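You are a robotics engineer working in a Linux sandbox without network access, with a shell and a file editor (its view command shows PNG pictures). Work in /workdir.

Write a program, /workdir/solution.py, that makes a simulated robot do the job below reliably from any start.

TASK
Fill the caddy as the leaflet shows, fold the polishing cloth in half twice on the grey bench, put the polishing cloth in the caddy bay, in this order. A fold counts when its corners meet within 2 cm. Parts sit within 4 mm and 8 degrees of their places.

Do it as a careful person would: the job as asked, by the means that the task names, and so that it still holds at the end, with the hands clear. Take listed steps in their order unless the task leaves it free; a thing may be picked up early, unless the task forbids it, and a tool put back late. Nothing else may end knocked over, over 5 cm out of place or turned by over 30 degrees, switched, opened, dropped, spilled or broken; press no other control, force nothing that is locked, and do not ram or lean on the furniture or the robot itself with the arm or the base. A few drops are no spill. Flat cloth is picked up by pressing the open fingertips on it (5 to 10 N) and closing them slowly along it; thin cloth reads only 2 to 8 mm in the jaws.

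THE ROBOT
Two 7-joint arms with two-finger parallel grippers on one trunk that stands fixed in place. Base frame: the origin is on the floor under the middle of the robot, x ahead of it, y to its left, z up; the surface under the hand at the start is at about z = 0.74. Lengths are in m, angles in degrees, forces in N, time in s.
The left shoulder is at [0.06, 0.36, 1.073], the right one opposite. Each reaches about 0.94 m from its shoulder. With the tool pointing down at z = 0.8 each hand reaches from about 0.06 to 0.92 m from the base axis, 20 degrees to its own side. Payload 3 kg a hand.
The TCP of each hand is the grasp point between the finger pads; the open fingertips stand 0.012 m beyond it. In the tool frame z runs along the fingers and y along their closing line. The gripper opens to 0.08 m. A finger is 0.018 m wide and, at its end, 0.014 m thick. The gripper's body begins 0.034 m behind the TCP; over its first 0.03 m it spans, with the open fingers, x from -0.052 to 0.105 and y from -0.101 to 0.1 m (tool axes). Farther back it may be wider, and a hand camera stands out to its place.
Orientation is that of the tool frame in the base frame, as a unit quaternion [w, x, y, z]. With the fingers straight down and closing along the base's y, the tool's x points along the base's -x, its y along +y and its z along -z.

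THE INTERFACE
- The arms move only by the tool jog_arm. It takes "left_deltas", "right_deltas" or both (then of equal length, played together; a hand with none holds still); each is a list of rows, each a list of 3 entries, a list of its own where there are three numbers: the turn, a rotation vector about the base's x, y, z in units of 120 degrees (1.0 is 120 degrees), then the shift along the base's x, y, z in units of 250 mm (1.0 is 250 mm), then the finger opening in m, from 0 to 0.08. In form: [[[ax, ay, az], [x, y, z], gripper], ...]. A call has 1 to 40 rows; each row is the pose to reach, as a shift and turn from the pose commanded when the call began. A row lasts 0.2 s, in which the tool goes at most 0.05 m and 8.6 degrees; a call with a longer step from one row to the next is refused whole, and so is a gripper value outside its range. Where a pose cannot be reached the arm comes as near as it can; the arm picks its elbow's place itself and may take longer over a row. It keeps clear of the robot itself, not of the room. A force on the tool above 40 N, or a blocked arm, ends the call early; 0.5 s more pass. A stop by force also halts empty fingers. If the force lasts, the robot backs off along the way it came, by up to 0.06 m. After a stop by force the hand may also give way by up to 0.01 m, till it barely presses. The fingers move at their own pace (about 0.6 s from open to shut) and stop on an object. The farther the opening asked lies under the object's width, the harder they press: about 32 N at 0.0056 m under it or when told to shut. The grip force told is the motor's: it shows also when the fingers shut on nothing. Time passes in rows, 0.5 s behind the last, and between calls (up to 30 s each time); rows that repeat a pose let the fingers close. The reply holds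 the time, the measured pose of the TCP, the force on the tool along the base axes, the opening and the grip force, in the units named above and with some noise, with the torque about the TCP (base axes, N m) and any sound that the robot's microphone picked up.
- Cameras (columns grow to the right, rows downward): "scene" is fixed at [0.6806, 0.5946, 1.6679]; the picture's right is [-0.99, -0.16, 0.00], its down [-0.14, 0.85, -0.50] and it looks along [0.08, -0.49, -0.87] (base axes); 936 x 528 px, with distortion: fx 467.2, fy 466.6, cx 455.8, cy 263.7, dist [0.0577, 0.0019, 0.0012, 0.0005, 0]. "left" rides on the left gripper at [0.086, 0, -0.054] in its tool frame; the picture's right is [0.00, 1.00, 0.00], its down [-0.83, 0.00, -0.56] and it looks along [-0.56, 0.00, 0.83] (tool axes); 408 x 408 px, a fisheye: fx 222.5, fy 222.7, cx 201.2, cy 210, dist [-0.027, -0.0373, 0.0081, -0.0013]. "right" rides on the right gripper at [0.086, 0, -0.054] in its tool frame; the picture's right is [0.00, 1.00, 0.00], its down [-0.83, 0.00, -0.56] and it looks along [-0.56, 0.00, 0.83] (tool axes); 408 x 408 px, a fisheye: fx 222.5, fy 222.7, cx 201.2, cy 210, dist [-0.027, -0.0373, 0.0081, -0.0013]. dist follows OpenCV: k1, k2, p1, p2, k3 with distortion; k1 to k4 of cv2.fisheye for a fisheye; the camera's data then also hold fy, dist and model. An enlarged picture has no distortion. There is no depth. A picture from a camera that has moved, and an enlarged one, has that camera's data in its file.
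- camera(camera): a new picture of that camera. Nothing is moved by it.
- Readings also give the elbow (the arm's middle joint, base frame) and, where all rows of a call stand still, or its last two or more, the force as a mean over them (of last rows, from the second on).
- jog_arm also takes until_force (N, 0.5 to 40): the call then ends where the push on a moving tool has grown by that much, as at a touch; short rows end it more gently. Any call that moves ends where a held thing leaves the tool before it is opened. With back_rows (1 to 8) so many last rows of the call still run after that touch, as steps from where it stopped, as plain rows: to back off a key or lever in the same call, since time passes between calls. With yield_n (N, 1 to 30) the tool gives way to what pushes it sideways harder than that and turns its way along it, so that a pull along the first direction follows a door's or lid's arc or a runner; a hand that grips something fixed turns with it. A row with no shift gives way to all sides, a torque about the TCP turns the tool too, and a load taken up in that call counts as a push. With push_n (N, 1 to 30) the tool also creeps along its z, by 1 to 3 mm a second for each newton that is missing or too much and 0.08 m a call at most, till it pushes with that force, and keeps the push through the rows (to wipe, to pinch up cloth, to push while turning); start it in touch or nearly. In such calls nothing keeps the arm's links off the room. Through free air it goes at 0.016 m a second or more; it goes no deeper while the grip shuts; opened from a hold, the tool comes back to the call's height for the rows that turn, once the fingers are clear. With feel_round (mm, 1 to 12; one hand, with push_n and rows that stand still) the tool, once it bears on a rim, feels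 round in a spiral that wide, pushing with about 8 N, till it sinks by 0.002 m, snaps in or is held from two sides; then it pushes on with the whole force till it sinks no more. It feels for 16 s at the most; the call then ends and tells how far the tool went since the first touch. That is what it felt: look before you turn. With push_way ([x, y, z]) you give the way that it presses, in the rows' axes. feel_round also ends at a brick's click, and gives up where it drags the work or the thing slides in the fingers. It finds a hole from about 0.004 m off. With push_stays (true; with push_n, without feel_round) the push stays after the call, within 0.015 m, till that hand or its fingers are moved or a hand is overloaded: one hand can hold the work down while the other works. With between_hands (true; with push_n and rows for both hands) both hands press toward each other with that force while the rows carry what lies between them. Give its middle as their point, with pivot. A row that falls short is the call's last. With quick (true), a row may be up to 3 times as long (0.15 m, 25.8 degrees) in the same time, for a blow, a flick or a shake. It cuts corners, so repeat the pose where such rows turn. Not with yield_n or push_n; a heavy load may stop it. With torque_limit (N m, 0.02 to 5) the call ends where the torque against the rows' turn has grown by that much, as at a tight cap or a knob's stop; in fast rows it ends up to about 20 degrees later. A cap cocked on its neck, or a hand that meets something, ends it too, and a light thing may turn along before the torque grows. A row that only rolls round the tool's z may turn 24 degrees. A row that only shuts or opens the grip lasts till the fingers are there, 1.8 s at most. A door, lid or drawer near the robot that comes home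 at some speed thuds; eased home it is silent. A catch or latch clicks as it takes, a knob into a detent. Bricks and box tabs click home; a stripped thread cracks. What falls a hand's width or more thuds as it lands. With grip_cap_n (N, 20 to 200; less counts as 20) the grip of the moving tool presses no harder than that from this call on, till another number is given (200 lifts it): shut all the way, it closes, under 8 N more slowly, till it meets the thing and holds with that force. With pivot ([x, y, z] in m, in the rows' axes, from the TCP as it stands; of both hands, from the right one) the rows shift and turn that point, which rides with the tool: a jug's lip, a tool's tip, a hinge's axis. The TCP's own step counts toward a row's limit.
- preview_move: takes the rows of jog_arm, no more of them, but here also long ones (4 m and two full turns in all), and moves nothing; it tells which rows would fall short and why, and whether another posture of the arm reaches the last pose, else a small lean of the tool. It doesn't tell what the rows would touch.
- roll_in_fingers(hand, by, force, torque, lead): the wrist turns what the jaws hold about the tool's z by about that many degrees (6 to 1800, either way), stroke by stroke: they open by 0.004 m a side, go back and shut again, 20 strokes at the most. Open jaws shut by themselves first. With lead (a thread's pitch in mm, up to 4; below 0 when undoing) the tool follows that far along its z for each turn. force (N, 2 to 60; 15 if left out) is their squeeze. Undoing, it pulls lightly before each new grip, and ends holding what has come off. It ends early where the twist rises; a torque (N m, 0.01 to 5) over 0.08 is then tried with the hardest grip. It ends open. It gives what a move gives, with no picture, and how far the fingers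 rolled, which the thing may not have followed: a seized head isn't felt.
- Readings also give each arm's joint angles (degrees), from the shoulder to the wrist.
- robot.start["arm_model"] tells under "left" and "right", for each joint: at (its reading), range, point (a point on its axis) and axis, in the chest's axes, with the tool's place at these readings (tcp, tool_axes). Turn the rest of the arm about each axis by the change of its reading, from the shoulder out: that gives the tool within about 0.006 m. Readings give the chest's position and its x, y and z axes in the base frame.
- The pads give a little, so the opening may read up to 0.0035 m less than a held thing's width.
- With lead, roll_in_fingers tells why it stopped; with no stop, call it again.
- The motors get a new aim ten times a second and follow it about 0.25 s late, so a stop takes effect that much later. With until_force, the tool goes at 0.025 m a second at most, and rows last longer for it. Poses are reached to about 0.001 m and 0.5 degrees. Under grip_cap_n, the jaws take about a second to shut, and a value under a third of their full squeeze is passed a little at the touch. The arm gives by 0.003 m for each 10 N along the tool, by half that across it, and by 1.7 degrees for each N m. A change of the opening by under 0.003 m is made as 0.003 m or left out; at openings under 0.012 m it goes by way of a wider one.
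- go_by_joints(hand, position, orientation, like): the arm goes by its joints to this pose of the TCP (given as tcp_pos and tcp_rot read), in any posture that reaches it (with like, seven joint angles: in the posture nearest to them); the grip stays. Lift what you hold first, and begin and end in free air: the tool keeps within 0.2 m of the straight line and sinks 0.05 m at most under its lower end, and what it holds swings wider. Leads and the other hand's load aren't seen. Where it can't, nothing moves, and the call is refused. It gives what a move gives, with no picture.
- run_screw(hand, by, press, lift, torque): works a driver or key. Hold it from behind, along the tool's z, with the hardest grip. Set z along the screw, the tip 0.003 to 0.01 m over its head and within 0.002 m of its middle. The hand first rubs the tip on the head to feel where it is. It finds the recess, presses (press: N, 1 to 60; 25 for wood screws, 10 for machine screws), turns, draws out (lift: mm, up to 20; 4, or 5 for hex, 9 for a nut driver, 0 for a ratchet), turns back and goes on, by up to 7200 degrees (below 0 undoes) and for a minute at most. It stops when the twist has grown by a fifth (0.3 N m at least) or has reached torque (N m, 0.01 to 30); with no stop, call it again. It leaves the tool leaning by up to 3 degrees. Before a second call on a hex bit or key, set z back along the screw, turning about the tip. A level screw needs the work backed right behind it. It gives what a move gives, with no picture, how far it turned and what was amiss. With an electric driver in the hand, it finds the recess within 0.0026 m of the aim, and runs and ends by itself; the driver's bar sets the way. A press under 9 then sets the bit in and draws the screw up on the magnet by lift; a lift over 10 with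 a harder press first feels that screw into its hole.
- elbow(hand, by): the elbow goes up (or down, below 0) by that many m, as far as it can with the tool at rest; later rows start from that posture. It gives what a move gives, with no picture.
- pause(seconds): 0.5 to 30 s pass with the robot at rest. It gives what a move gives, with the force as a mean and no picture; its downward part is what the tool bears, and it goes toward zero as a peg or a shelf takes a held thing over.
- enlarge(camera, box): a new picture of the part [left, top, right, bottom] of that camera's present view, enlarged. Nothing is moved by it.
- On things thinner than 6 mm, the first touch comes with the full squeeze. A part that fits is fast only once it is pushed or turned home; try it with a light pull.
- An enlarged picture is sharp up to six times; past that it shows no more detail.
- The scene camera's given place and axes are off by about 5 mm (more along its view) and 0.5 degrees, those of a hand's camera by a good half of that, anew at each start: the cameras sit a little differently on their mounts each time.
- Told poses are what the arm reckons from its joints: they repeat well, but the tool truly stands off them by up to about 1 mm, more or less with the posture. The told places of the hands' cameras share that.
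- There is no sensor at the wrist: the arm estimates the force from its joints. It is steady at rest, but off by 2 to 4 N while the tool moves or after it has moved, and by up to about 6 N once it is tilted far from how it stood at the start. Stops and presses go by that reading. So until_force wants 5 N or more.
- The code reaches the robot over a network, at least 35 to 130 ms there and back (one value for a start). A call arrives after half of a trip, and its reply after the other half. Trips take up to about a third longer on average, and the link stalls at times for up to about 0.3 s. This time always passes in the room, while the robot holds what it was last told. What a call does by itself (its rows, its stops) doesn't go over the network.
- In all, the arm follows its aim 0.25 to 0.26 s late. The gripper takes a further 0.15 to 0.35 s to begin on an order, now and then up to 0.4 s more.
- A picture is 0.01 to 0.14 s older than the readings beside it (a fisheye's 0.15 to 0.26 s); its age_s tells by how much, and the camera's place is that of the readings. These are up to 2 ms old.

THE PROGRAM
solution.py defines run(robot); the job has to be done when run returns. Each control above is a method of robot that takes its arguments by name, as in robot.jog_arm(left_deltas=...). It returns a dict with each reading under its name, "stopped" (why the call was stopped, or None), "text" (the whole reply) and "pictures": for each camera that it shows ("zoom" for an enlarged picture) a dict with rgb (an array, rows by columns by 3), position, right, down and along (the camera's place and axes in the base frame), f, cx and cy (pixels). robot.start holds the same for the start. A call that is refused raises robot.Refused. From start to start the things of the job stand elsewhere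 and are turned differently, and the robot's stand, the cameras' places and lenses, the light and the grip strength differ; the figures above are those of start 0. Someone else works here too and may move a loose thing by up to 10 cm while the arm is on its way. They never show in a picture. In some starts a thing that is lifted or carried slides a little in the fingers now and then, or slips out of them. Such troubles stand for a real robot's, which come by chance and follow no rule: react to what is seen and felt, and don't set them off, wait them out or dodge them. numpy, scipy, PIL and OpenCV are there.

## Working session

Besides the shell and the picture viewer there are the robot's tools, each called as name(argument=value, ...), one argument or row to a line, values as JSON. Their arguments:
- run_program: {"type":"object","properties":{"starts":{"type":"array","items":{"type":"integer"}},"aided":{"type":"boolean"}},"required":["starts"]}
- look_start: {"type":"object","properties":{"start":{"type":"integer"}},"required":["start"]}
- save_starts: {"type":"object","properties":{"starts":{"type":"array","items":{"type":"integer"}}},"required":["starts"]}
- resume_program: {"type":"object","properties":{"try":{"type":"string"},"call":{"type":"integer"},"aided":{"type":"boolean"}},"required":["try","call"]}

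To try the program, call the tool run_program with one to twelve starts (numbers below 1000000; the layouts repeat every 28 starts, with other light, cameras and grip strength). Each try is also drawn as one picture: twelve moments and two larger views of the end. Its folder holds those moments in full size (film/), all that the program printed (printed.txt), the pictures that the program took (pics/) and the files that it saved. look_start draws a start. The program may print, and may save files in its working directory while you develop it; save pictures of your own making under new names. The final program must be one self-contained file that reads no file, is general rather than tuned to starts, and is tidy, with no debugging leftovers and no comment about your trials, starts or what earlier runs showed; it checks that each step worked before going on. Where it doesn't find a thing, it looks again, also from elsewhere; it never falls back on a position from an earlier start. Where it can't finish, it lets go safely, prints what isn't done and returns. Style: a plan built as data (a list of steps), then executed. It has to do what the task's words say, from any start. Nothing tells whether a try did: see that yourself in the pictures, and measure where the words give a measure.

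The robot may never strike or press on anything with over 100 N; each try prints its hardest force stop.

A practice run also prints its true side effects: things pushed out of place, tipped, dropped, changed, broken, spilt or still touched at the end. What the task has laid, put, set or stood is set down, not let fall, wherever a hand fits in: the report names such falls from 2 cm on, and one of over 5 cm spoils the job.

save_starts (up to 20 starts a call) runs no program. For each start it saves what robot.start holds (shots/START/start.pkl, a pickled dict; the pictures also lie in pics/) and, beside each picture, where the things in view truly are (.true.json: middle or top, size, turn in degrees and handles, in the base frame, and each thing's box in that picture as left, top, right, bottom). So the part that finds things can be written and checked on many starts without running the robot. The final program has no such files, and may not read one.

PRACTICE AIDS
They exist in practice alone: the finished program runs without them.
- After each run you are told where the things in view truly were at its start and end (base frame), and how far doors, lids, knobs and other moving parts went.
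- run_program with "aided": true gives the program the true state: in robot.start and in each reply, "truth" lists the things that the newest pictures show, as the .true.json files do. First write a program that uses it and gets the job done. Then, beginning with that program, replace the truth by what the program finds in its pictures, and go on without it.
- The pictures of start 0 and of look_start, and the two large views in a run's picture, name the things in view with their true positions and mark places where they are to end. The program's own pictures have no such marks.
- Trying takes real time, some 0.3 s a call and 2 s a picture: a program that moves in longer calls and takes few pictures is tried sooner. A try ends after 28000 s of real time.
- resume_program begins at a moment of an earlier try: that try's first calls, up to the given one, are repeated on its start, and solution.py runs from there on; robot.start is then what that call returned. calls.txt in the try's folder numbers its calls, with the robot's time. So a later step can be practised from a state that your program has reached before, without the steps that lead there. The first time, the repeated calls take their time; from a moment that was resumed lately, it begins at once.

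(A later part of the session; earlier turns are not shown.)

```bash
cd /workdir; cat src/e_parts.py
```

```text
# ---------------------------------------------------------------- the bench

class Bench:
    """What is known of the work place, and the looks that find it out."""

    def __init__(self, rig):
        self.rig = rig
        self.front = None
        self.caddy = None
        self.heap = np.empty((0, 2))
        self.standing = {}
        self.seated = set()

    def point(self, depth, y, height=0.0):
        return np.array([self.front + depth, y, BENCH + height])

    def look_at(self, hand, target, distance, yaw=0.0, pitch=0.0, zoom=None):
        """A picture of the target, enlarged to the given radius around it, if any."""
        pose = viewpoint(hand, target, distance, yaw, pitch, self.rig.aim[hand].grip)
        self.rig.go({hand: pose.level(max(pose.p[2], CLEAR_HEIGHT))})
        return self.rig.look(hand, None if zoom is None else ring(target, zoom))

    def measure(self):
        """Finds the front edge, and from views of it how each hand camera sits on its mount."""
        self.rig.park("left")
        for x, y in ((0.45, -0.05), (0.38, -0.1), (0.55, -0.1), (0.62, -0.2)):
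            self.rig.go({"right": Pose.pitched([x, y, 1.02], 0, -15)})
            self.front = find_front(self.rig.look("right"))
            if self.front:
                break
        else:
            raise Setback("the bench's front edge is not in sight")
        for hand in HANDS[::-1]:
            self.rig.mount[hand], pictures = np.zeros(6), []
            for depth, height, yaw, pitch in ((0.1, 0.3, 0, -15), (0.11, 0.135, 0, -20), (0.14, 0.135, 90, -10),
                                              (0.02, 0.135, 90, -10), (0.03, 0.135, 175, 0)):
                self.rig.go({hand: Pose.pitched(self.point(depth, 0.03 * SIDE[hand], height), -SIDE[hand] * yaw, pitch)})
                pictures.append(self.rig.look(hand))
            self.rig.mount[hand], self.front = fit_mount(pictures, self.front)
            self.rig.park(hand)

    def find_caddy(self):
        views = [(self.point(0.27, 0.33), 0.42, 0), (self.point(0.35, 0.33), 0.45, -30), (self.point(0.2, 0.45), 0.42, 20),
                 (self.point(0.25, 0.18), 0.42, -20)]
        if self.caddy:
            views.insert(0, (at(self.caddy.centre, BENCH), 0.4, 0))
        for target, distance, yaw in views:
            picture = self.look_at("left", target, distance, yaw)
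            self.note_heap(picture)
            caddy = find_caddy(picture, self.front, self.caddy)
            if caddy:
                self.caddy = caddy
                return caddy
        raise Setback("the caddy is not in sight")

    def note_heap(self, picture):
        view = Map(picture, self.point(0.22, 0), (0.25, 0.4), BENCH + 0.01, 0.005)
        mask = ndimage.binary_opening(view.cloth)
        if mask.sum() > 200 and view.seen[ndimage.binary_dilation(mask, iterations=2)].all():
            self.heap = view.xy[mask]

    def find_part(self, part):
        """Looks where the part was last seen, then all over the bench."""
        views = [("right", self.point(0.2, -0.25), 0.34, -45), ("right", self.point(0.15, -0.05), 0.34, 20),
                 ("right", self.point(0.3, -0.28), 0.36, 30), ("left", self.point(0.15, 0.1), 0.34, -20),
                 ("left", self.point(0.2, 0.38), 0.36, 30), ("left", self.point(0.35, 0.2), 0.38, -30)]
        if part in self.standing:
            xy = self.standing.pop(part)
            hand = "left" if xy[1] > -0.12 else "right"
            views.insert(0, (hand, at(xy, BENCH + 0.04), 0.24, azimuth(hand, xy) - 30))
        for hand, target, distance, yaw in views:
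            picture = self.look_at(hand, target, distance, yaw, 14)
            self.note_heap(picture)
            sightings = {other: find_part(picture, other, self.front) for other in PARTS if other not in self.seated}
            self.standing.update({other: seen.foot[:2] for other, seen in sightings.items() if seen})
            if sightings[part]:
                return sightings[part]
        raise Setback(f"the {part.name} is not in sight")

    def locate_lying(self, hand, part, rough):
        """The lying part at its true height, which two views from different sides give."""
        views = []
        for turn in (-65, 25):
            target = rough.point(part.height / 2)
            picture = self.look_at(hand, target, 0.23, azimuth(hand, target) + SIDE[hand] * turn)
            rough = find_part(picture, part, self.front)
            if rough is None or rough.upright:
                raise Setback(f"the {part.name} is no longer where it lay")
            views.append((picture.eye, rough.point(part.height / 2)))
        floor = min(BENCH + np.arange(0, 0.05, 0.002),
                    key=lambda z: length(cast(*views[0], z + part.radius) - cast(*views[1], z + part.radius)))
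        return find_part(picture, part, self.front, floor) or rough

    def others(self, part):
        """Where the other parts stand, as far as that is known."""
        places = {**self.standing, **{seated: self.caddy.socket(seated) for seated in self.seated}}
        return {other: xy for other, xy in places.items() if other != part}

    def room_at(self, xy, part):
        """The distance from xy to the nearest known thing other than the part."""
        return length(np.vstack([self.heap, self.caddy.border(), *self.others(part).values()]) - xy).min()

    def clearance(self, pose, part):
        """The gap between the hand and the nearest of the other parts, up to 0.012 m."""
        points = pose.p + HAND_SHAPE @ pose.axes.T
        return min([0.012] + [np.maximum(length(points[:, :2] - xy) - other.radius,
                                         points[:, 2] - CADDY_FLOOR - other.height).min()
                              for other, xy in self.others(part).items()])


# ---------------------------------------------------------------- filling the caddy

class Filler:
    """Brings the parts to their sockets; the right hand passes on what the left one cannot reach."""

    def __init__(self, rig, bench):
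        self.rig, self.bench = rig, bench
        self.foot = np.zeros(3)    # of the held part, in the tool frame
        self.pitch = 0             # with which the hand holds that part upright
        self.caddy_drawn = False

    def seat(self, part):
        bench = self.bench
        if bench.caddy is None:
            bench.find_caddy()
        if part in bench.seated and self.is_seated(part):
            return
        for _ in range(6):
            sighting = bench.find_part(part)
            xy = sighting.foot[:2]
            hand = "left" if xy[1] > -0.12 else "right"
            if not sighting.upright:
                self.stand_up(hand, part, sighting)
            elif hand == "right" or not reaches("left", Pose(at(xy, BENCH + 0.06), azimuth("left", xy))):
                self.pick(hand, part, xy)
                self.stand_on_bench(hand, part)
            else:
                self.insert(part, xy)
                if self.is_seated(part):
                    return
        raise Setback(f"the {part.name} does not come to stand in its socket")

    def is_seated(self, part):
        socket = self.bench.find_caddy().socket(part)
        picture = self.bench.look_at("left", at(socket, CADDY_TOP + 0.02), 0.22, azimuth("left", socket), 12)
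        if not stands_in(picture, part, socket):
            self.bench.seated.discard(part)
        return part in self.bench.seated

    def grasp(self, hand, part, foot, pitch=None):
        """The yaw and pitch that hold the part upright on that spot, with the hand clear of the other parts."""
        points, options = [foot + UP * (part.grip_height + rise) for rise in (0, 0.11)], []
        for turn in range(-60, 61, 10):
            yaw = azimuth(hand, foot) + turn
            lean = least_pitch(hand, points, yaw) if pitch is None else pitch
            if lean is not None and all(reaches(hand, Pose.pitched(p, yaw, lean)) for p in points):
                gap = self.bench.clearance(Pose.pitched(points[0], yaw, lean), part)
                options.append((abs(lean) + abs(turn) / 5 - 1500 * gap, yaw, lean))
        if not options:
            raise Setback(f"the {hand} hand cannot hold the {part.name} there")
        return min(options)[1:]

    def pick(self, hand, part, xy, pitch=None):
        """Takes the standing part from above, looking again on the way; notes where its foot is in the tool."""
        bench, rig = self.bench, self.rig
        yaw, self.pitch = self.grasp(hand, part, at(xy, BENCH), pitch)
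        pose = Pose.pitched(at(xy, BENCH + part.grip_height), yaw, self.pitch, 2 * part.radius + 0.036)
        rig.go({hand: pose.up(0.075)})
        sighting = find_part(rig.look(hand), part, bench.front)
        if not sighting or not sighting.upright or length(sighting.foot[:2] - xy) > 0.02:
            raise Setback(f"the {part.name} is no longer where it was")
        pose = pose.but(p=at(sighting.foot, pose.p[2]))
        rig.move({hand: pose.up(part.height - part.grip_height + 0.02)})
        self.take(hand, part, pose, sighting.foot)

    def take(self, hand, part, pose, foot):
        rig = self.rig
        if rig.feel(hand, pose, 8) and rig.aim[hand].p[2] > pose.p[2] + 0.005:
            raise Setback(f"the fingers met something above the {part.name}")
        rig.grip(hand, 0, grip_cap_n=40)
        if abs(rig.width(hand) - 2 * part.radius) > 0.005:
            rig.grip(hand, pose.grip)
            raise Setback(f"the fingers missed the {part.name}")
        held = rig.measured(hand)
        self.foot = (foot - held.p) @ held.axes * [1, 0, 1]

    def holding_at(self, hand, part, place):
        """The pose that holds the part upright with its foot at the place."""
        pose = Pose.pitched(place, *self.grasp(hand, part, place, self.pitch), 0)
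        return pose.shifted(-pose.axes @ self.foot)

    def foot_now(self, hand):
        held = self.rig.measured(hand)
        return held.p + held.axes @ self.foot

    def carry(self, hand, pose):
        self.rig.go({hand: pose}, clear=BENCH + 0.115 - (pose.axes @ self.foot)[2])

    def let_go(self, hand, part):
        self.rig.grip(hand, 2 * part.radius + 0.022)
        self.rig.move({hand: self.rig.aim[hand].level(CLEAR_HEIGHT)})

    def stand_on_bench(self, hand, part):
        """Stands the held part on a free spot that both hands reach."""
        bench = self.bench
        spots = [bench.point(depth, y) for depth in np.arange(0.08, 0.2, 0.03) for y in np.arange(-0.09, 0.1, 0.03)]
        spot = max(spots, key=lambda p: min(bench.room_at(p[:2], part), 0.085) - 0.1 * length(p - bench.point(0.08, 0)))
        pose = self.holding_at(hand, part, spot)
        self.carry(hand, pose.up(0.025))
        if not self.rig.feel(hand, pose.up(-0.015)):
            raise Setback(f"the {part.name} did not come down on the bench")
        self.let_go(hand, part)
        bench.standing[part] = spot[:2]

    def stand_up(self, hand, part, rough):
        """Takes the lying part with the camera toward its top, and stands it on the bench."""
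        rig = self.rig
        sighting = self.bench.locate_lying(hand, part, rough)
        spot = sighting.point(0.045) + UP * max(0, 0.014 - part.radius)
        outward = azimuth(hand, spot)
        twist = SIDE[hand] * (wrist_yaw(hand, spot, angle_of(-sighting.axis)) - outward)
        pose = within_reach(hand, Pose(spot, outward + SIDE[hand] * np.clip(twist, -199, 109), grip=2 * part.radius + 0.024))
        rig.go({hand: pose.up(0.035)})
        self.take(hand, part, pose, sighting.foot)
        self.pitch = pose.lean @ heading(pose.yaw) - 90
        self.stand_by_edge(hand, part)

    def stand_by_edge(self, hand, part):
        """Stands a part that is held from its side; the hand lies level for it, off the bench's front edge."""
        bench, rig = self.bench, self.rig
        spot = max((bench.point(0.04, y) for y in np.arange(-0.06, 0.07, 0.03)),
                   key=lambda p: min(bench.room_at(p[:2], part), 0.1) - 0.1 * abs(p[1]))
        pose = Pose.pitched(spot, -210 * SIDE[hand], self.pitch, 0)
        pose = pose.shifted(-pose.axes @ self.foot)
        over = Pose(at(spot, BENCH + 0.22), -180 * SIDE[hand], grip=0)
        rig.go({hand: over}, clear=BENCH + 0.16)
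        if not rig.swing(hand, pose.up(0.12), flipped=True):
            raise Setback(f"the hand cannot turn the {part.name} upright")
        rig.move({hand: pose.up(0.025)}, step=0.025)
        if not rig.feel(hand, pose.up(-0.02)):
            raise Setback(f"the {part.name} did not come down on the bench")
        rig.grip(hand, 0.07)
        back = rig.aim[hand].shifted(-0.045 * pose.axes[:, 2])
        rig.move({hand: [back, back.up(0.14)]}, step=0.025)
        rig.swing(hand, over)
        bench.standing[part] = spot[:2]

    def put_down(self, part):
        """Stands the part on the bench if a hand still holds it, and takes the hands away."""
        for hand in HANDS:
            if self.rig.aim[hand].grip == 0 and self.rig.width(hand) > part.radius:
                (self.stand_on_bench if self.pitch > -45 else self.stand_by_edge)(hand, part)
        self.rig.park(*HANDS)

    def draw_caddy(self, socket):
        """Takes the caddy by a wall and slides it a little nearer."""
        rig, caddy = self.rig, self.bench.find_caddy()
        walls = [(caddy.point(along, across), caddy.yaw + turn + flip) for flip in (0, 180)
                 for along, across, turn in ((-0.098, -0.05, 90), (0.098, -0.05, 90), (0, -0.126, 0))]
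        poses = [Pose(at(xy, CADDY_FLOOR + 0.017), wrist_yaw("left", xy, yaw), grip=0.034) for xy, yaw in walls]
        pose = min(poses, key=lambda p: length(p.p - SHOULDER["left"]) + (not reaches("left", p)))
        rig.go({"left": within_reach("left", pose.up(0.035))})
        if rig.feel("left", within_reach("left", pose), 8):
            raise Setback("the fingers met something above the caddy's wall")
        rig.grip("left", 0, grip_cap_n=30)
        self.caddy_drawn = rig.width("left") > 0.0007
        if self.caddy_drawn:
            rig.travel({"left": rig.aim["left"].shifted(at(-0.04 * heading(azimuth("left", socket)), 0))}, step=0.008)
        rig.grip("left", 0.02)
        self.bench.find_caddy()

    def insert(self, part, xy):
        """The left hand lines the part's foot up with the socket by sight and lowers it in."""
        bench, rig = self.bench, self.rig
        socket = bench.find_caddy().socket(part)
        if not self.caddy_drawn and not reaches("left", Pose.pitched(at(socket, 0.8), azimuth("left", socket), 22)):
            self.draw_caddy(socket)
            socket = bench.caddy.socket(part)
        self.pick("left", part, xy, self.grasp("left", part, at(socket, CADDY_FLOOR))[1])
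        for nudge in [np.zeros(2)] * 3 + list(0.0015 * heading(np.arange(0, 360, 60))):
            above = self.holding_at("left", part, at(socket, CADDY_FLOOR)).up(0.06)
            if length(above.p - rig.aim["left"].p) > 0.01:
                self.carry("left", above)
            foot = self.foot_now("left")
            picture = rig.look("left", np.vstack([ring(foot, 0.035), ring(at(socket, CADDY_TOP), 0.03)]))
            seen = find_socket(picture, part, socket)
            if seen is None:
                self.carry("left", above.up(0.08))
                socket = bench.find_caddy().socket(part)
                continue
            socket, foot, held = seen, find_foot(picture, part, foot), rig.measured("left")
            if foot is not None:
                self.foot = (foot - held.p) @ held.axes
            if self.lower_into(at(socket + nudge, CADDY_TOP)):
                self.let_go("left", part)
                bench.standing.pop(part, None)
                bench.seated.add(part)
                return
        raise Setback(f"the {part.name} does not go into its socket")

    def lower_into(self, mouth):
        """Lowers the foot through the mouth; where it meets the rim instead, learns its height and lifts it again."""
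        rig = self.rig
        for _ in range(3):
            miss = mouth + UP * 0.018 - self.foot_now("left")
            if length(miss[:2]) > 0.0003 or abs(miss[2]) > 0.002:
                rig.move({"left": rig.aim["left"].shifted(miss)}, step=0.015, rest=2)
        rig.feel("left", rig.aim["left"].up(-0.046))
        depth = CADDY_TOP - self.foot_now("left")[2]
        if depth > 0.012:
            return True
        if abs(depth) > 0.003:
            self.foot = self.foot + UP * depth @ rig.measured("left").axes
        rig.move({"left": rig.aim["left"].up(0.04)}, rest=2)
        return False
```

```bash
cd /workdir; cat src/f_fold.py
```

```text
# ---------------------------------------------------------------- handling the cloth

STRIP_OVERHANG = 0.021
CORNER_OVERHANG = 0.032
SPLAY = 10
HALF_SPAN = 0.052
# The stations of a hand: place along its way, height and lean.
FOLD_ARC = ((-0.238, 0.06, 35), (-0.178, 0.115, 15), (-0.128, 0.135, -5), (-0.078, 0.11, -25), (-0.028, 0.06, -35),
            (-0.001, 0.028, -25))
BAY_ARC = ((-0.085, 0.25, 0), (-0.092, 0.205, 0), (-0.058, 0.15, 15), (0.02, 0.075, 20), (0.075, 0.03, 20))


class Handler:
    """The single moves with the cloth: looking, pinching, shoving, scooping and putting down."""

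    def __init__(self, rig, bench):
        self.rig, self.bench = rig, bench
        self.last_seen = None

    @property
    def lane(self):
        """The y at which the cloth is worked on, with room for the left hand beside the caddy."""
        caddy = self.bench.caddy
        return min(-0.04, caddy.border()[:, 1].min() - 0.18, min(caddy.socket(part)[1] for part in PARTS) - 0.29)

    def look(self):
        """The whole cloth from above: where it was last, or wherever else it turns up."""
        bench = self.bench
        spots = [bench.point(depth, y)[:2] for y in (0, -0.22, 0.25) for depth in (0.2, 0.03)]
        for spot in ([] if self.last_seen is None else [self.last_seen]) + spots:
            for distance in (0.38, 0.4, 0.44):
                picture = bench.look_at("left" if spot[1] > 0.1 else "right", at(spot, BENCH), distance, 0, -10, 0.22)
                cloth = find_cloth(picture, spot, bench.front)
                if cloth is None:
                    break
                spot = self.last_seen = cloth.centre
                if cloth.whole:
                    return cloth
        raise Setback("the cloth is not in sight")

    def workable(self, hand, pose):
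        """Whether the hand can work on the bench in this pose, clear of the caddy and its parts."""
        xy, caddy = pose.p[:2], self.bench.caddy
        return (reaches(hand, pose) and 0.02 < xy[0] - self.bench.front < 0.38 and xy[1] > -0.36
                and not caddy.covers(xy, 0.04) and min(length(caddy.socket(part) - xy) for part in PARTS) > 0.15)

    def hover(self, cloth, poses, span=0.09):
        """Brings the hands over their poses, and makes sure that the cloth is still there."""
        self.rig.go({hand: pose.up(0.08) for hand, pose in poses.items()})
        self.check_place(cloth, poses, span)

    def check_place(self, cloth, poses, span):
        hand, pose = next(iter(poses.items()))
        if not lies_as_before(self.rig.look(hand), cloth, pose.p, span, self.bench.front):
            raise Setback("the cloth is no longer where it was")

    def holds(self, hand):
        return self.rig.aim[hand].grip == 0 and self.rig.width(hand) > 0.0007

    def check_hold(self, *hands):
        if not all(map(self.holds, hands)):
            raise Undone("the cloth is not in the fingers")

    def pinch(self, cloth, poses, span=0.09):
        """Presses the open fingertips on the cloth, closes them along it and lifts it a little."""
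        rig = self.rig
        self.hover(cloth, poses, span)
        rig.move({hand: pose.up(0.006) for hand, pose in poses.items()}, step=0.03)
        rig.press(poses, 7, 5)
        for _ in range(3):
            if not rig.travel({hand: rig.aim[hand].but(grip=0) for hand in poses}, rest=1, push_n=7, grip_cap_n=60):
                break
        rig.travel({hand: pose.but(grip=0).up(0.025) for hand, pose in poses.items()}, step=0.01, rest=2)
        self.check_hold(*poses)

    def shove(self, hand, cloth, path):
        """Presses the open fingers on the cloth at the first pose, and slides it with them through the others."""
        rig = self.rig
        self.hover(cloth, {hand: path[0]}, 0.09 if cloth.area > 0.035 else 0.03)
        rig.move({hand: path[0].up(0.006)}, step=0.02)
        rig.press([hand], 7, 7)
        rig.move({hand: [pose.level(rig.aim[hand].p[2]) for pose in path[1:]]}, step=0.02, turn=7, push_n=7)
        rig.move({hand: rig.aim[hand].up(0.06)}, rest=2)
        self.last_seen = cloth.centre + path[-1].p[:2] - path[0].p[:2]

    @staticmethod
    def facing_away(hand, p, lean, splay=0):
        """The shut hand with its camera on the outer side, leaning along x and splayed from the other hand."""
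        return Pose.pitched(p, -90 * SIDE[hand], splay, 0).tipped((lean, 0))

    def scoop(self, cloth, places, splay=0):
        """Takes what hangs over the front edge by its two faces; places gives each hand's y."""
        rig, front = self.rig, self.bench.front
        poses = {hand: self.facing_away(hand, self.bench.point(-0.001, y, 0.007), np.interp(front, [0.28, 0.33], [29, 35]),
                                        splay) for hand, y in places.items()}

        def stage(behind, opening, back=0.0):
            return {hand: pose.shifted(-behind * pose.axes[:, 2] - [back, 0, 0]).but(grip=opening)
                    for hand, pose in poses.items()}

        start = stage(0.004, 0.056, 0.012)
        apart = {hand: pose.shifted([0.02, 0.07 * SIDE[hand], 0.13]) for hand, pose in start.items()}
        rig.go({hand: pose.shifted([0.05, 0, 0.02]).but(lean=(0, 0)) for hand, pose in apart.items()})
        for hand, pose in apart.items():
            rig.swing(hand, pose, flipped=True)
        rig.move({hand: pose.up(0.08) for hand, pose in start.items()}, rest=2)
        self.check_place(cloth, start, 0.09)
        rig.move(start, step=0.03)
        for behind, opening in ((0.004, 0.056), (0.004, 0.03), (0.012, 0.024)):
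            rig.move(stage(behind, opening))
        rig.move(stage(0.012, 0), grip_cap_n=40)
        self.check_hold(*places)

    def between(self, depth, height, span, lean=0.0):
        """The poses in which the two hands hold the cloth square across the lane."""
        return {hand: over_bench(hand, Pose(self.bench.point(depth, self.lane + SIDE[hand] * span / 2, height),
                                            -90 * SIDE[hand], (lean, 0), 0)) for hand in HANDS}

    def carry(self, span, stations, step):
        """Carries the cloth in both hands through the stations: depth, height and perhaps lean."""
        poses = [self.between(depth, height, span, *lean) for depth, height, *lean in stations]
        self.rig.move({hand: [pair[hand] for pair in poses] for hand in HANDS}, step=step)
        self.check_hold(*HANDS)

    def release(self, hands, opening, away=(0, 0, 0.01)):
        rig = self.rig
        rig.travel({hand: rig.aim[hand].but(grip=opening) for hand in hands})
        rig.move({hand: [rig.aim[hand].shifted(away), rig.aim[hand].shifted(away).up(0.04)] for hand in hands}, step=0.01)

    def put_down(self):
        """Lays whatever the hands still hold on the bench, and takes them away."""
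        rig, bench = self.rig, self.bench
        holding = [hand for hand in HANDS if self.holds(hand)]
        for hand in HANDS:
            if hand not in holding:
                rig.travel({hand: rig.aim[hand].but(grip=0.04)})
                if len(holding) == 1:
                    rig.park(hand)
        if len(holding) == 2:
            self.carry(length(rig.aim["left"].p - rig.aim["right"].p), [(0.08, 0.25), (0.25, 0.025)], 0.03)
        elif holding:
            hand = holding[0]
            path = [Pose(bench.point(0.17, self.lane - 0.03 + SIDE[hand] * y, height), -90 * SIDE[hand], grip=0)
                    for y, height in ((-0.05, 0.3), (0.12, 0.03))]
            rig.move({hand: [rig.aim[hand].level(BENCH + 0.3)] + [over_bench(hand, pose) for pose in path]}, step=0.03)
        if holding:
            self.release(holding, 0.04)
            self.last_seen = bench.point(0.17, self.lane)[:2]


class Spreader:
    """Gets the cloth to lie flat and square in the lane, however it lies at first."""

    def __init__(self, handler):
        self.handler, self.rig, self.bench = handler, handler.rig, handler.bench
        self.tried = []

    def spread(self):
        relaid = squared = 0
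        for _ in range(12):
            cloth = self.handler.look()
            near_left, near_right = cloth.quad()[:2]
            if self.bench.caddy.covers(cloth.centre, 0.04):
                self.fetch(cloth)
            elif cloth.is_flat and abs(cloth.skew) < 0.01 + 0.004 * squared:
                return
            elif cloth.is_flat:
                squared += 1
                self.square_up(cloth)
            elif relaid < 2 and max(near_left.flaw, near_right.flaw) < 2 and 0.25 < length(near_left.tip - near_right.tip) < 0.31:
                relaid += self.relay(cloth, near_left.tip, near_right.tip)
            else:
                relaid = 0
                self.peel(cloth)
        raise Setback("the cloth does not come to lie flat")

    def fetch(self, cloth):
        """Lifts the cloth off the caddy and lays it in the lane."""
        spot = cloth.centre
        self.handler.pinch(cloth, {"left": within_reach("left", Pose(at(spot, CADDY_FLOOR + 0.02), self.bench.caddy.yaw, grip=0.05))}, 0.02)
        self.handler.put_down()

    def draw_in(self, cloth):
        """Slides the cloth to where both hands reach all of it."""
        handler = self.handler
        shift = np.array([min(self.bench.front + 0.19, 0.64), handler.lane + 0.04]) - cloth.centre
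        shift[0] = max(shift[0], self.bench.front + 0.03 - cloth.outline[:, 0].min())
        spot = cloth.centre + unit(shift) * 0.35 * ((cloth.outline - cloth.centre) @ unit(shift)).max()
        hand = "left" if spot[1] > 0 else "right"
        yaw = azimuth(hand, spot) + (angle_of(shift) - azimuth(hand, spot) + 90) % 180 - 90
        pitch = least_pitch(hand, [at(spot, TOUCH), at(spot + shift, TOUCH)], yaw) or 0
        handler.shove(hand, cloth, [Pose.pitched(at(xy, TOUCH), yaw, pitch) for xy in (spot, spot + shift)])

    @staticmethod
    def edge_pinch(corner, index):
        """The pose that pinches up one edge right by the corner, with the camera on the corner's side."""
        along, inward = corner.edges[index], corner.edges[1 - index]
        return Pose(at(corner.tip + 0.02 * along + 0.014 * inward, TOUCH), angle_of(along), grip=0.04)

    def peel(self, cloth):
        """Lifts one corner until the next one comes free, takes that too and lays the cloth out from the two."""
        handler, rig = self.handler, self.rig
        corner = min(cloth.corners(), key=lambda c: c.flaw + sum(length(c.tip - tip) < 0.02 for tip in self.tried))
        index = np.argmax(abs(corner.edges[:, 1]))
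        first = "left" if corner.edges[index, 1] < 0 else "right"
        pose = self.edge_pinch(corner, index)
        if not handler.workable(first, pose.up(0.14)) or not handler.workable(first, pose):
            return self.draw_in(cloth)
        self.tried.append(corner.tip)
        handler.pinch(cloth, {first: pose}, 0.03)
        second = other_hand(first)
        for way, pull, height in ((0, 0.055, 0.14), (0, 0.085, 0.16), (-50, 0.14, 0.14), (50, 0.14, 0.14)):
            held = pose.but(p=at(pose.p[:2] + pull * heading(SIDE[first] * (90 + way)), BENCH + height), grip=0)
            held.p[0] = np.clip(held.p[0], self.bench.front + 0.08, self.bench.front + 0.33)
            rig.move({first: within_reach(first, held)}, step=0.025)
            handler.check_hold(first)
            if self.take_next_corner(second, held.p):
                break
        else:
            return handler.put_down()
        span = self.stretch()
        if corner.edges[1 - index, 0] < 0:
            self.lay_away(span)
        else:
            self.lay_toward(span)

    def take_next_corner(self, hand, held):
        """Looks for a corner at the end of an edge that runs to the held one, and pinches it."""
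        handler, bench = self.handler, self.bench
        target = at(held[:2] + [-0.02, 0.22 * SIDE[hand]], BENCH)
        self.rig.go({hand: viewpoint(hand, target + [0, 0.03 * SIDE[hand], 0], 0.28, 0, 0)})
        cloth = find_cloth(self.rig.look(hand, ring(target, 0.15)), target, bench.front)
        for corner in cloth.corners() if cloth else []:
            leads = corner.chords @ unit(held[:2] - corner.tip)
            index = np.argmax(leads)
            pose = self.edge_pinch(corner, index)
            if (corner.flaw < 2.2 and 0.21 < length(held - at(corner.tip, BENCH)) < 0.3
                    and leads[index] > 0.78 and SIDE[hand] * (pose.p - held)[1] > 0.15 and handler.workable(hand, pose)):
                handler.pinch(cloth, {hand: pose}, 0.025)
                return True
        return False

    def stretch(self):
        """Lifts the cloth by its two corners and draws the edge between them straight."""
        handler, rig = self.handler, self.rig
        depth = np.mean([rig.aim[hand].p[0] for hand in HANDS]) - self.bench.front
        handler.carry(0.22, [(depth, 0.2), (0.1, 0.33)], 0.025)
        rig.travel(handler.between(0.1, 0.33, 0.256), step=0.003, until_force=5)
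        return length(rig.aim["left"].p - rig.aim["right"].p) - 0.003

    def lay_away(self, span):
        self.handler.carry(span, [(0.02, 0.32), (0.17, 0.13), (0.285, 0.04), (0.32, 0.018)], 0.03)
        self.handler.release(HANDS, 0.036)
        self.handler.last_seen = self.bench.point(0.19, self.handler.lane)[:2]

    def lay_toward(self, span):
        """Lays the cloth down from its far edge on, and strokes the pinched corners smooth."""
        handler, rig = self.handler, self.rig
        near = np.clip(0.55 - self.bench.front, 0.065, 0.107)
        handler.carry(span, [(near + 0.1, 0.26), (near + 0.26, 0.31)], 0.03)
        handler.carry(span, [(near + 0.1, 0.12), (near - 0.01, 0.045), (near, 0.018)], 0.02)
        rig.press(HANDS, 4, 3)
        rig.travel({hand: [rig.aim[hand].shifted([-0.005 * row, 0, 0]).but(grip=min(0.05, 0.01 * row))
                           for row in range(1, 9)] for hand in HANDS}, push_n=4)
        rig.move({hand: rig.aim[hand].but(grip=0.05).up(0.06) for hand in HANDS}, rest=2)
        handler.last_seen = self.bench.point(near + 0.08, handler.lane)[:2]

    def relay(self, cloth, left, right):
        """Takes the two near corners and lays the cloth out anew, which lets the far corners fall open."""
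        across = unit(left - right)
        inward = np.array([across[1], -across[0]])
        poses = {hand: Pose(at(tip - SIDE[hand] * 0.018 * across + 0.033 * inward, TOUCH),
                            angle_of(inward) - 90 * SIDE[hand], grip=0.042) for hand, tip in zip(HANDS, (left, right))}
        if not all(self.handler.workable(hand, pose) for hand, pose in poses.items()):
            self.draw_in(cloth)
            return False
        self.handler.pinch(cloth, poses)
        self.lay_toward(max(length(left - right), 0.284) - 0.036)
        return True

    def square_up(self, cloth):
        """Strokes the two blunt corners of the skewed cloth apart."""
        rig = self.rig
        tips = cloth.tips()[[3, 1] if cloth.skew > 0 else [0, 2]]
        ways = {hand: SIDE[hand] * unit(tips[0] - tips[1]) for hand in HANDS}
        poses = {hand: over_bench(hand, Pose(at(tip - 0.06 * ways[hand], TOUCH + 0.004), -45 * SIDE[hand], grip=0.002))
                 for hand, tip in zip(HANDS, tips)}
        self.handler.hover(cloth, poses)
        rig.move(poses, step=0.03)
        rig.press(HANDS, 5, 5)
        stroke = 0.002 + 0.38 * abs(cloth.skew)
        rig.move({hand: rig.aim[hand].shifted(at(stroke * ways[hand], 0)) for hand in HANDS}, step=0.005, push_n=5)
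        rig.move({hand: rig.aim[hand].up(0.06) for hand in HANDS}, rest=2)


class Folder:
    """Folds the flat cloth in half twice and lays it in the bay."""

    def __init__(self, handler):
        self.handler, self.rig, self.bench = handler, handler.rig, handler.bench
        self.way = 0.0                        # the heading of the side that is to be taken next
        self.size = np.full(2, CLOTH_SIDE)    # along that heading and across it

    def look_at_fold(self):
        """The folded cloth, which must still have its size."""
        cloth = self.handler.look()
        self.way = cloth.facing(self.way)
        hangs = cloth.outline[:, 0].min() < self.bench.front
        if abs(cloth.sides(self.way) - self.size[[1, 0, 1, 0]]).max() > (0.03 if hangs else 0.016):
            raise Undone("the folded cloth's corners do not meet")
        return cloth

    def note_fold(self, way, size):
        self.way, self.size = way, np.array(size) + 0.005
        self.size = self.look_at_fold().sides(self.way).reshape(2, 2).mean(0)[::-1]

    def fold_once(self):
        """Lifts the cloth by its middle line and draws it back on to the bench over the front edge."""
        handler = self.handler
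        cloth = handler.look()
        if not cloth.is_flat:
            raise Undone("the cloth does not lie flat")
        tips = cloth.tips()
        left, right = tips[[0, 3]].mean(0), tips[[1, 2]].mean(0)
        across = unit(left - right)
        poses = {hand: Pose(at(end - SIDE[hand] * 0.02 * across, TOUCH), angle_of(-SIDE[hand] * across), grip=0.044)
                 for hand, end in zip(HANDS, (left, right))}
        if not all(handler.workable(hand, pose) for hand, pose in poses.items()):
            raise Undone("the cloth lies out of reach")
        handler.pinch(cloth, poses)
        span = length(left - right) - 0.04
        end = next((depth for depth in np.arange(0.197, 0.155, -0.01)
                    if all(pose.lean[0] < -20 for pose in handler.between(depth, 0.032, span, -25).values())), 0.157)
        handler.carry(span, [(cloth.centre[0] - self.bench.front, 0.16), (-0.023, 0.16), (-0.023, 0.045)], 0.03)
        handler.carry(span, [(0.007, 0.03), (0.077, 0.025), (end - 0.03, 0.025), (end, 0.032, -25)], 0.02)
        handler.release(HANDS, 0.012, (0.025, 0, 0.008))
        handler.last_seen = self.bench.point(end - 0.065, handler.lane)[:2]
        self.note_fold(270, (CLOTH_SIDE, CLOTH_SIDE / 2))

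    def hang_over(self, by_corner, y):
        """Turns and slides the cloth till the side to be taken, or its left corner, hangs over the front edge."""
        slant, overhang, yaw = (45, CORNER_OVERHANG, 180) if by_corner else (0, STRIP_OVERHANG, 90)
        extent = length(self.size) if by_corner else self.size[0]
        for _ in range(5):
            cloth = self.look_at_fold()
            back = cloth.tips(self.way)[by_corner:2].mean(0)
            turn = 180 - slant - self.way
            if abs(turn) < 3 and abs(back[0] - extent + overhang - self.bench.front) < 0.005 and abs(back[1] - y) < 0.03:
                return cloth, back
            end = Pose(at(self.bench.point(extent / 2 - overhang, y), TOUCH), yaw)
            start = Pose(at(back + heading(self.way + slant) * extent / 2, TOUCH), yaw - turn)
            turned = [end.shifted([0.05, 0, 0])] if abs(turn) > 20 else []
            self.handler.shove("right", cloth, [start, *turned, end])
            self.way = 180.0 - slant
        raise Setback("the cloth does not come to hang over the edge")

    def fold_again(self):
        """Takes one end of the strip in both hands and lays it on the other."""
        handler, rig, bench = self.handler, self.rig, self.bench
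        cloth, far = self.hang_over(False, min(-0.02, handler.lane + 0.05))
        margin = self.size[0] - (far[0] - bench.front)
        y = far[1] + np.tan(np.radians(self.way)) * (bench.front - far[0])
        handler.scoop(cloth, {hand: y + SIDE[hand] * HALF_SPAN for hand in HANDS}, SPLAY)

        def arc(hand, end):
            return [handler.facing_away(hand, at(end + [x, SIDE[hand] * (HALF_SPAN + 0.002)], BENCH + height), lean, SPLAY)
                    for x, height, lean in FOLD_ARC]

        drag = next((shift for shift in np.arange(0, 0.1, 0.01)
                     if all(reaches(hand, pose) for hand in HANDS for pose in arc(hand, far - [shift + 0.015, 0]))), 0.1)
        far = far - [drag, 0]
        rig.move({hand: [rig.aim[hand].shifted([-drag, 0, 0.005]), *arc(hand, far - [margin, 0])[:3]] for hand in HANDS},
                 step=0.02, rest=2)
        handler.check_hold(*HANDS)
        corners = {hand: self.far_corner(hand, far + [0, SIDE[hand] * self.size[1] / 2]) for hand in HANDS}
        far = np.mean(list(corners.values()), 0)
        rig.move({hand: [within_reach(hand, pose) for pose in arc(hand, [0.7 * x + 0.3 * far[0] - margin, 0] + far * [0, 1])[3:]]
                  for hand, (x, _) in corners.items()}, step=0.018)
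        handler.check_hold(*HANDS)
        handler.release(HANDS, 0.016, (0.015, 0, 0.02))
        handler.last_seen = far - [0.07, 0]
        self.note_fold(0, (CLOTH_SIDE / 2, CLOTH_SIDE / 2))

    def far_corner(self, hand, guess):
        """The corner of the strip's far end on this hand's side, seen while the hands hold up the other end."""
        strip = find_cloth(self.rig.look(hand, ring(at(guess, BENCH), 0.07)), guess, self.bench.front)
        tips = [corner.tip for corner in strip.corners() if length(corner.tip - guess) < 0.035] if strip else []
        if not tips:
            raise Undone("the strip's far end is not where it should be")
        return tips[0]

    def crease(self):
        """Presses the second fold flat, so that it does not spring open."""
        cloth = self.look_at_fold()
        spine = cloth.tips(self.way)[:2].mean(0) + 0.012 * heading(self.way)
        pose = Pose(at(spine, TOUCH + 0.006), self.way)
        self.handler.hover(cloth, {"right": pose})
        self.rig.move({"right": pose}, step=0.02)
        self.rig.press(["right"], 10, 6)
        self.rig.move({"right": self.rig.aim["right"].up(0.06)}, rest=2)

    @staticmethod
    def way_into(caddy):
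        """The poses that trail the hanging packet along a diagonal of the bay, away from the sockets."""
        options = []
        for way in caddy.yaw - np.array([45, 135]):
            trail, yaw = heading(way), wrist_yaw("left", caddy.bay, way + 90)
            path = [Pose(at(caddy.bay + trail * along, BENCH + height), yaw, -trail * lean, 0)
                    for along, height, lean in BAY_ARC]
            leaning = [within_reach("left", pose) for pose in path]
            if all(reaches("left", pose) for pose in leaning):
                options.append((leaning[-1].turn_to(path[-1]) + abs(yaw + 60) / 100, leaning))
        if not options:
            raise Unfinished("the bay is out of reach")
        return min(options, key=lambda option: option[0])[1]

    def stow(self):
        """Takes the packet by the corner in which all the cloth's corners lie, and lays it in the bay."""
        handler, rig, bench = self.handler, self.rig, self.bench
        cloth, back = self.hang_over(True, min(-0.02, handler.lane + 0.05))
        y = back[1] + np.tan(np.radians(self.way) + np.arctan2(*self.size[::-1])) * (bench.front - back[0])
        bench.find_caddy()
        handler.scoop(cloth, {"left": y})
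        rig.move({"left": [handler.facing_away("left", bench.point(depth, y, height), lean)
                           for depth, height, lean in ((0.02, 0.1, 25), (0.09, 0.21, 0), (0.09, 0.33, 0))]}, step=0.025)
        for _ in range(3):
            path = self.way_into(bench.caddy)
            rig.move({"left": within_reach("left", path[0].level(BENCH + 0.33))}, step=0.025, turn=6, rest=4)
            caddy = find_caddy(rig.look("left"), bench.front, bench.caddy)
            if caddy and length(caddy.border() - bench.caddy.border()).max() < 0.01:
                break
            bench.find_caddy()
        rig.move({"left": path}, step=0.018)
        handler.check_hold("left")
        handler.release(["left"], 0.02, at(0.01 * heading(path[-1].yaw - 90), 0.025))
        handler.last_seen = bench.caddy.bay

    def settle(self):
        """Makes sure that the packet lies within the bay's walls, and slides it there if it does not."""
        for _ in range(3):
            caddy = self.bench.find_caddy()
            cloth = self.look_at_fold()
            if not caddy.covers(cloth.centre, 0):
                raise Undone("the cloth is not in the caddy")
            if abs((cloth.outline - caddy.bay) @ heading([caddy.yaw, caddy.yaw + 90]).T).max() < BAY_SIDE / 2 + 0.004:
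                return
            yaw = wrist_yaw("left", caddy.bay, caddy.yaw + 90)
            path = [Pose(at(xy, TOUCH + 0.006), turn, grip=0.06)
                    for xy, turn in ((cloth.centre, cloth.facing(yaw)), (caddy.bay, yaw))]
            self.handler.shove("left", cloth, [within_reach("left", pose) for pose in path])
        raise Setback("the cloth does not come to lie within the bay")
```

```bash
cd /workdir; cat src/g_plan.py; for f in dev/dbg.py dev/t5.py dev/t6.py dev/pt.py dev/cl.sh dev/il.sh dev/cs.sh dev/ed.py dev/logs.py; do echo "#### $f"; cat $f; done; ls runs | tail -30
```

```text
# ---------------------------------------------------------------- the plan

ATTEMPTS = 4
FRESH_STARTS = 3


@dataclass(frozen=True)
class Step:
    task: str
    act: Callable         # does the step, and checks that it worked
    let_go: Callable      # frees the hands safely after a setback
    restart: bool = False  # whether the work goes on from here when a later step finds the cloth undone


def make_plan(rig):
    bench = Bench(rig)
    filler, handler = Filler(rig, bench), Handler(rig, bench)
    spreader, folder = Spreader(handler), Folder(handler)
    return [
        Step("measure the bench's edge and the hand cameras", bench.measure, partial(rig.park, *HANDS)),
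        *(Step(f"stand the {part.name} in its socket", partial(filler.seat, part), partial(filler.put_down, part))
          for part in PARTS),
        Step("spread the cloth out", spreader.spread, handler.put_down, restart=True),
        Step("fold the cloth in half", folder.fold_once, handler.put_down),
        Step("fold the cloth in half again", folder.fold_again, handler.put_down),
        Step("press the fold flat", folder.crease, handler.put_down),
        Step("lay the cloth in the bay", folder.stow, handler.put_down),
        Step("see that the cloth lies within the bay", folder.settle, handler.put_down),
    ]


def execute(plan, refused):
    """Works through the plan; gives the steps that are not done."""
    index, setbacks, fresh_starts = 0, Counter(), 0
    while index < len(plan):
        step = plan[index]
        try:
            step.act()
            print("Done:", step.task)
            index += 1
        except (Setback, Unfinished, refused) as trouble:
            print(f"Trouble ({step.task}): {trouble}")
            for _ in range(ATTEMPTS):
                with suppress(Setback, refused):
                    step.let_go()
                    break
            setbacks[index] += 1
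            if isinstance(trouble, Undone) and not step.restart:
                index = next(i for i, earlier in enumerate(plan) if earlier.restart)
                setbacks, fresh_starts = Counter(), fresh_starts + 1
            if isinstance(trouble, Unfinished) or setbacks[index] >= ATTEMPTS or fresh_starts > FRESH_STARTS:
                break
    return plan[index:]


def run(robot):
    rig = Rig(robot)
    left_over = execute(make_plan(rig), robot.Refused)
    with suppress(Setback, robot.Refused):
        rig.park(*(hand for hand in HANDS if rig.aim[hand].grip > 0))
    for step in left_over:
        print("Not done:", step.task)
    if not left_over:
        print("The job is done.")
#### dev/dbg.py

# ======== debugging overlay
import time as _time, pickle as _pickle, traceback as _tb
_LOG=open("log.txt","w"); _print=print
def print(*a,**k):
    _print(*a,file=_LOG,flush=True)
    if not str(a[0] if a else "").startswith(" "): _print(*a)
class Spy:
    def __init__(s, robot): s._r=robot; s.start=robot.start; s.Refused=robot.Refused; s.truth={t["name"]:t for t in robot.start.get("truth") or []}; s.n=0; s.base=0; s.t0=_time.time(); s.quiet=False
    def __getattr__(s, name):
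        f=getattr(s._r,name)
        def call(**k):
            try: r=f(**k); s.n+=1
            except s.Refused as e: print("  REFUSED",name,str(e)[:200]); raise
            new={t["name"]:t for t in r.get("truth") or []}; s.fresh=new or getattr(s,"fresh",{}); s.truth.update(new)
            if name=="jog_arm":
                hs=[h for h in HANDS if h+"_deltas" in k]; o={a:b for a,b in k.items() if "deltas" not in a}
                print(f"  #{s.n+s.base} t={r['t']} real={_time.time()-s.t0:.0f} n={len(k[hs[0]+'_deltas'])}",o or ""," | ".join(f"{h[0]} {r[h+'_tcp_pos']} F{r[h+'_force']} w{r[h+'_grip_width']} ey{r[h+'_elbow'][1]:.2f}" for h in hs),(r["stopped"] or "")[:110],*[l[:160] for l in r["text"].split("\n") if not l.startswith(("t:","left_","right_","chest","stopped","left joints","right joints"))])
            elif name=="go_by_joints": h=k["hand"]; print(f"  #{s.n+s.base} joints {h}",np.round(k["like"]).tolist(),"->",r[h+"_joint angles"],r[h+"_tcp_pos"],r["stopped"] or "")
            else: print(f"  #{s.n+s.base} {name}",k if name!="preview_move" else r["text"][:200])
            return r
        return call
def _show(x):
    if isinstance(x,np.ndarray): return str(x.round(4).tolist()) if x.size<20 else f"<{x.shape}>"
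    if isinstance(x,(Sighting,Caddy)): return str({k:_show(v) for k,v in vars(x).items()})
    if isinstance(x,Part): return x.name
    if isinstance(x,(tuple,list)): return "("+", ".join(map(_show,x))+")"
    if isinstance(x,float): return f"{x:.4f}"
    return repr(x) if isinstance(x,(int,str,bool,np.bool_,type(None))) else type(x).__name__
def _log(name):
    f=globals()[name]
    def g(*a,**k):
        r=f(*a,**k); extra=""
        part=next((x for x in a if isinstance(x,Part)),None); T=SPY.truth
        if name=="find_part" and r is None: return r
        if name in("find_part","find_foot") and part.name in T: t=T[part.name]; extra=f"TRUE {t['centre']} tilt {t['tilt']} z {t['foot_top_z']}"
        if name=="find_caddy" and "care caddy" in T: extra=f"TRUE {T['care caddy']['centre']} {T['care caddy']['yaw']}"
        print("   >",name,part.name if part else "",_show(a[2]) if name in("find_foot","find_socket") else "","->",_show(r),extra); return r
    globals()[name]=g
for _n in ("find_front","fit_mount","find_caddy","find_socket","find_part","find_foot","stands_in"): _log(_n)
def spy(robot):
    global SPY
    SPY=Spy(robot); return SPY
import os as _os
_CL=[0]
def _truth():
    t=SPY.truth.get("polishing cloth")
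    if not t: return None,""
    oc=np.array(t["own_corners"]); d=length(oc[:,None]-oc[None]); pair=lambda a,b,c,e: round(1000*max(d[a,b],d[c,e]))
    return oc,f"TRUE {(oc*1000).round().astype(int).tolist()} top {t['top_z']} sides {(1000*length(oc-np.roll(oc,-1,0))).round().astype(int).tolist()} diag {round(1000*d[0,2])},{round(1000*d[1,3])} fold1 {min(pair(0,1,2,3),pair(0,3,1,2))} worst {round(1000*d.max())}"
def _draw(c,truth,half=0.22):
    v=c.view; im=np.ascontiguousarray(np.clip(v.rgb*1.2,0,255)[...,::-1].astype(np.uint8)); im[~v.seen]//=2
    P=lambda xy: tuple(int(round(a)) for a in v.index(np.asarray(xy)[:2])[::-1])
    for p in c.outline[::4]: im[P(p)[::-1]]=(0,255,0)
    for k in c.corners():
        for e in k.edges: cv2.line(im,P(k.tip),P(k.tip+e*0.02),(255,255,0),1)
        cv2.putText(im,f"{k.flaw:.1f}",P(k.tip-(k.edges.sum(0))*0.014),0,0.5,(0,255,255),1)
    for t in (truth if truth is not None else []): cv2.circle(im,P(t),4,(255,0,255),1)
    cx,cy=P(c.centre); n=int(half/v.cell)
    return np.pad(im,((n,n),(n,n),(0,0)))[cy:cy+2*n,cx:cx+2*n]
_fc=find_cloth
def find_cloth(picture,*a,**k):
    c=_fc(picture,*a,**k); oc,txt=_truth()
    if c is None: print("   > cloth None",txt); return c
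    cv2.imwrite(f"c{SPY.n+SPY.base:03d}.png",_draw(c,oc))
    print(f"   > cloth c{SPY.n+SPY.base:03d} whole {c.whole} area {c.area:.4f} tips {(c.tips()*1000).round().astype(int).tolist()} sides {(c.sides()*1000).round().astype(int).tolist()} flaw {[round(float(k.flaw),1) for k in c.quad()]} skew {c.skew*1000:.0f}\n        ",txt)
    return c
def _trace(cls,*names):
    for name in names:
        def wrapd(f,name=name):
            def g(*a,**k):
                print(f" == {name} at call {SPY.n+SPY.base} real {_time.time()-SPY.t0:.0f}",*[x.name for x in a if isinstance(x,Part)]); save_state()
                return f(*a,**k)
            return g
        setattr(cls,name,wrapd(getattr(cls,name)))
STATE={}
def _keep(cls):
    init=cls.__init__
    def g(self,*a): init(self,*a); STATE[cls.__name__]=self
    cls.__init__=g
for _c in (Rig,Bench,Filler,Handler,Spreader,Folder): _keep(_c)
def save_state():
    b,r,f=STATE["Bench"],STATE["Rig"],STATE["Folder"]
    d=dict(front=b.front,mount=dict(r.mount),caddy=b.caddy and (b.caddy.centre,b.caddy.yaw),aim={h:vars(p) for h,p in r.aim.items()},t=r.reading["t"],
           last_seen=STATE["Handler"].last_seen,way=f.way,size=f.size,heap=b.heap,standing={p.name:v for p,v in b.standing.items()},seated=[p.name for p in b.seated])
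    STATE.setdefault("all",{})[SPY.n+SPY.base]=d; _pickle.dump(STATE["all"],open("state.pkl","wb"))
def restore(d,call):
    b,r=STATE["Bench"],STATE["Rig"]; SPY.base=call
    b.front=d["front"]; r.mount=d["mount"]; b.caddy=d["caddy"] and Caddy(*d["caddy"]); r.aim={h:Pose(**v) for h,v in d["aim"].items()}; b.heap=d["heap"]
    b.standing={p:d["standing"][p.name] for p in PARTS if p.name in d["standing"]}; b.seated={p for p in PARTS if p.name in d.get("seated",[q.name for q in PARTS])}
    STATE["Handler"].last_seen=d["last_seen"]; STATE["Folder"].way=d["way"]; STATE["Folder"].size=d["size"]
def resume(robot,*points):
    """points: (run, call, first step); the one whose pose fits is taken"""
    rig=Rig(spy(robot)); plan=make_plan(rig); opts=[]
    for name,call,step in points:
        S=_pickle.load(open(f"/workdir/runs/{name}/state.pkl","rb")); d=S[min(S,key=lambda c:abs(c-call))]
        opts.append((sum(length(d["aim"][h]["p"]-rig.aim[h].p) for h in HANDS),call,step,d,name))
    miss,call,step,d,name=min(opts,key=lambda o:o[0]); here=rig.aim; restore(d,call)
    import json
    SPY.start=dict(SPY.start,pictures={h:dict({k:(np.array(v) if isinstance(v,list) else v) for k,v in json.load(open(f"/workdir/runs/{name}/pics/000_{h}.json")).items()},rgb=np.zeros((408,408,3))) for h in HANDS})
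    if miss>0.005: print("POSE DIFFERS",miss); rig.aim={h:p.but(grip=max(0.002,rig.width(h))) for h,p in here.items()}
    return rig,plan,step
_trace(Spreader,"spread","peel","draw_in","relay","square_up","fetch","take_next_corner","lay_away","lay_toward")
_trace(Folder,"fold_once","fold_again","crease","stow","settle"); _trace(Handler,"scoop","put_down"); _trace(Filler,"seat","draw_caddy","insert","stand_up")
_p2=print
def print(*a,**k): _p2(*([" "+a[0],*a[1:]] if a and str(a[0]).startswith("Done:") else a))
#### dev/t5.py
_run=run
def run(robot):
    _run(spy(robot)); robot.camera(camera="scene"); print(_truth()[1][-40:],"calls",SPY.n)
#### dev/t6.py
def run(robot):
    rig,plan,k=resume(robot,*POINTS)
    left=execute(plan[k[0]:k[1]],robot.Refused); print("left",[s.task for s in left]); rig.park(*HANDS); robot.camera(camera="scene"); print(_truth()[1][-40:],"calls",SPY.n)
#### dev/pt.py
POINTS=[("047_start1",140,(2,3)),("047_start12",213,(6,10))]
#### dev/cl.sh
#!/bin/bash
# cl.sh run from to : short cloth lines
python3 - "$@" <<'P'
import re,sys
a,b=(int(sys.argv[2]),int(sys.argv[3])) if len(sys.argv)>3 else (0,9999); n=0
L=open(f'/workdir/runs/{sys.argv[1]}/log.txt').read().split('\n'); out=''
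for i,l in enumerate(L):
    m=re.match(r'  #(\d+)',l); n=int(m[1]) if m else n
    if not a<=n<=b: continue
    m=re.search(r'> cloth (c\d+) whole (\w+) area ([\d.]+) tips .* sides (\[.*?\]) flaw (\[.*?\]) skew (-?\d+)',l)
    if m and m[2]=='True':
        t=re.search(r'top ([\d.]+) .* fold1 (\d+) worst (\d+)',L[i+1])
        out+=f"\n{m[1]} A{m[3]} {m[4].replace(' ','')} sk{m[6]}"+(f" |T top{t[1]} f1={t[2]} w={t[3]}" if t else '')
    elif m: out+=f" ({m[1]})"
    elif l.startswith(' ==') and 'seat' not in l and 'insert' not in l: out+=f" ={l.split()[1]}@{l.split()[4]}"
    elif l.startswith('Trouble'): out+=f" !!{l.split(': ',1)[1][:60]}@{n}"
print(out)
P
#### dev/il.sh
#!/bin/bash
# il.sh run from to : all log lines, short
awk -v a=$2 -v b=$3 '/^  #/{n=substr($1,2)+0} (n>=a&&n<=b){print}' /workdir/runs/$1/log.txt | grep -v "camera {\|enlarge {\|find_caddy" | sed "s/real=[0-9]* //; s/ t=[0-9.]*//; s/, /,/g; s/^ *//; s/ ey-\?[0-9.]*//g; s/'//g; s/; the commanded.*//; s/stopped in row/stop/; s/the force on the tool changed by as much as was asked/touch/; s/stops so far.*//" | cut -c1-${4:-150}
#### dev/cs.sh
#!/bin/bash
# cs.sh run cols width from to : sheet of cloth views
F=$(ls /workdir/runs/$1/c[0-9]*.png | awk -F/ -v a=${4:-0} -v b=${5:-9999} '{n=substr($NF,2)+0; if(n>=a&&n<=b)print}')
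python3 /workdir/dev/tile.py /workdir/out/${6:-a}.png $2 $3 $F
#### dev/ed.py
def sub(f,a,b,n=1):
    s=open('/workdir/src/'+f).read(); assert s.count(a)>=1,(f,a); open('/workdir/src/'+f,'w').write(s.replace(a,b) if n==0 else s.replace(a,b,n))
def between(f,a,b,new):
    s=open('/workdir/src/'+f).read(); i=s.index(a); j=s.index(b,i) if b else len(s); open('/workdir/src/'+f,'w').write(s[:i]+new+s[j:])
#### dev/logs.py
import sys,re,glob; sys.path.insert(0,'/workdir/dev')
from pics import *
def events(run):
    """yields (line, picture loader, front) for the vision lines of a log"""
    L=open(run+'/log.txt').read().split('\n'); pics=sorted((p for p in glob.glob(run+'/pics/*.png') if '/000_' not in p),key=lambda p:int(p.split('/')[-1].split('_')[0])); k=-1
    mount={h:np.zeros(6) for h in HANDS}; front=None; hand=None
    for i,l in enumerate(L):
        m=re.match(r"  #\d+ (camera|enlarge) \{'camera': '(\w+)'",l)
        if m: k+=1; hand=m[2]
        if '> fit_mount' in l: a,front=eval(l.split('->')[1]); mount[hand]=np.array(a)
        if l.startswith('   >') and hand in HANDS and k<len(pics):
            def get(f=pics[k],h=hand,mt=mount[hand]):
                return load(f,mt)
            yield l,get,front,pics[k],L[i+1]
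041_start17
042_start0
042_start15
042_start22
042_start7
043_start0
043_start15
043_start22
043_start7
044_start0
044_start15
044_start22
044_start7
045_start5
046_start0
046_start13
046_start15
046_start17
046_start22
046_start4
047_start1
047_start12
047_start15
047_start17
047_start22
047_start4
048_start1
049_start12
050_start1
051_start12
```

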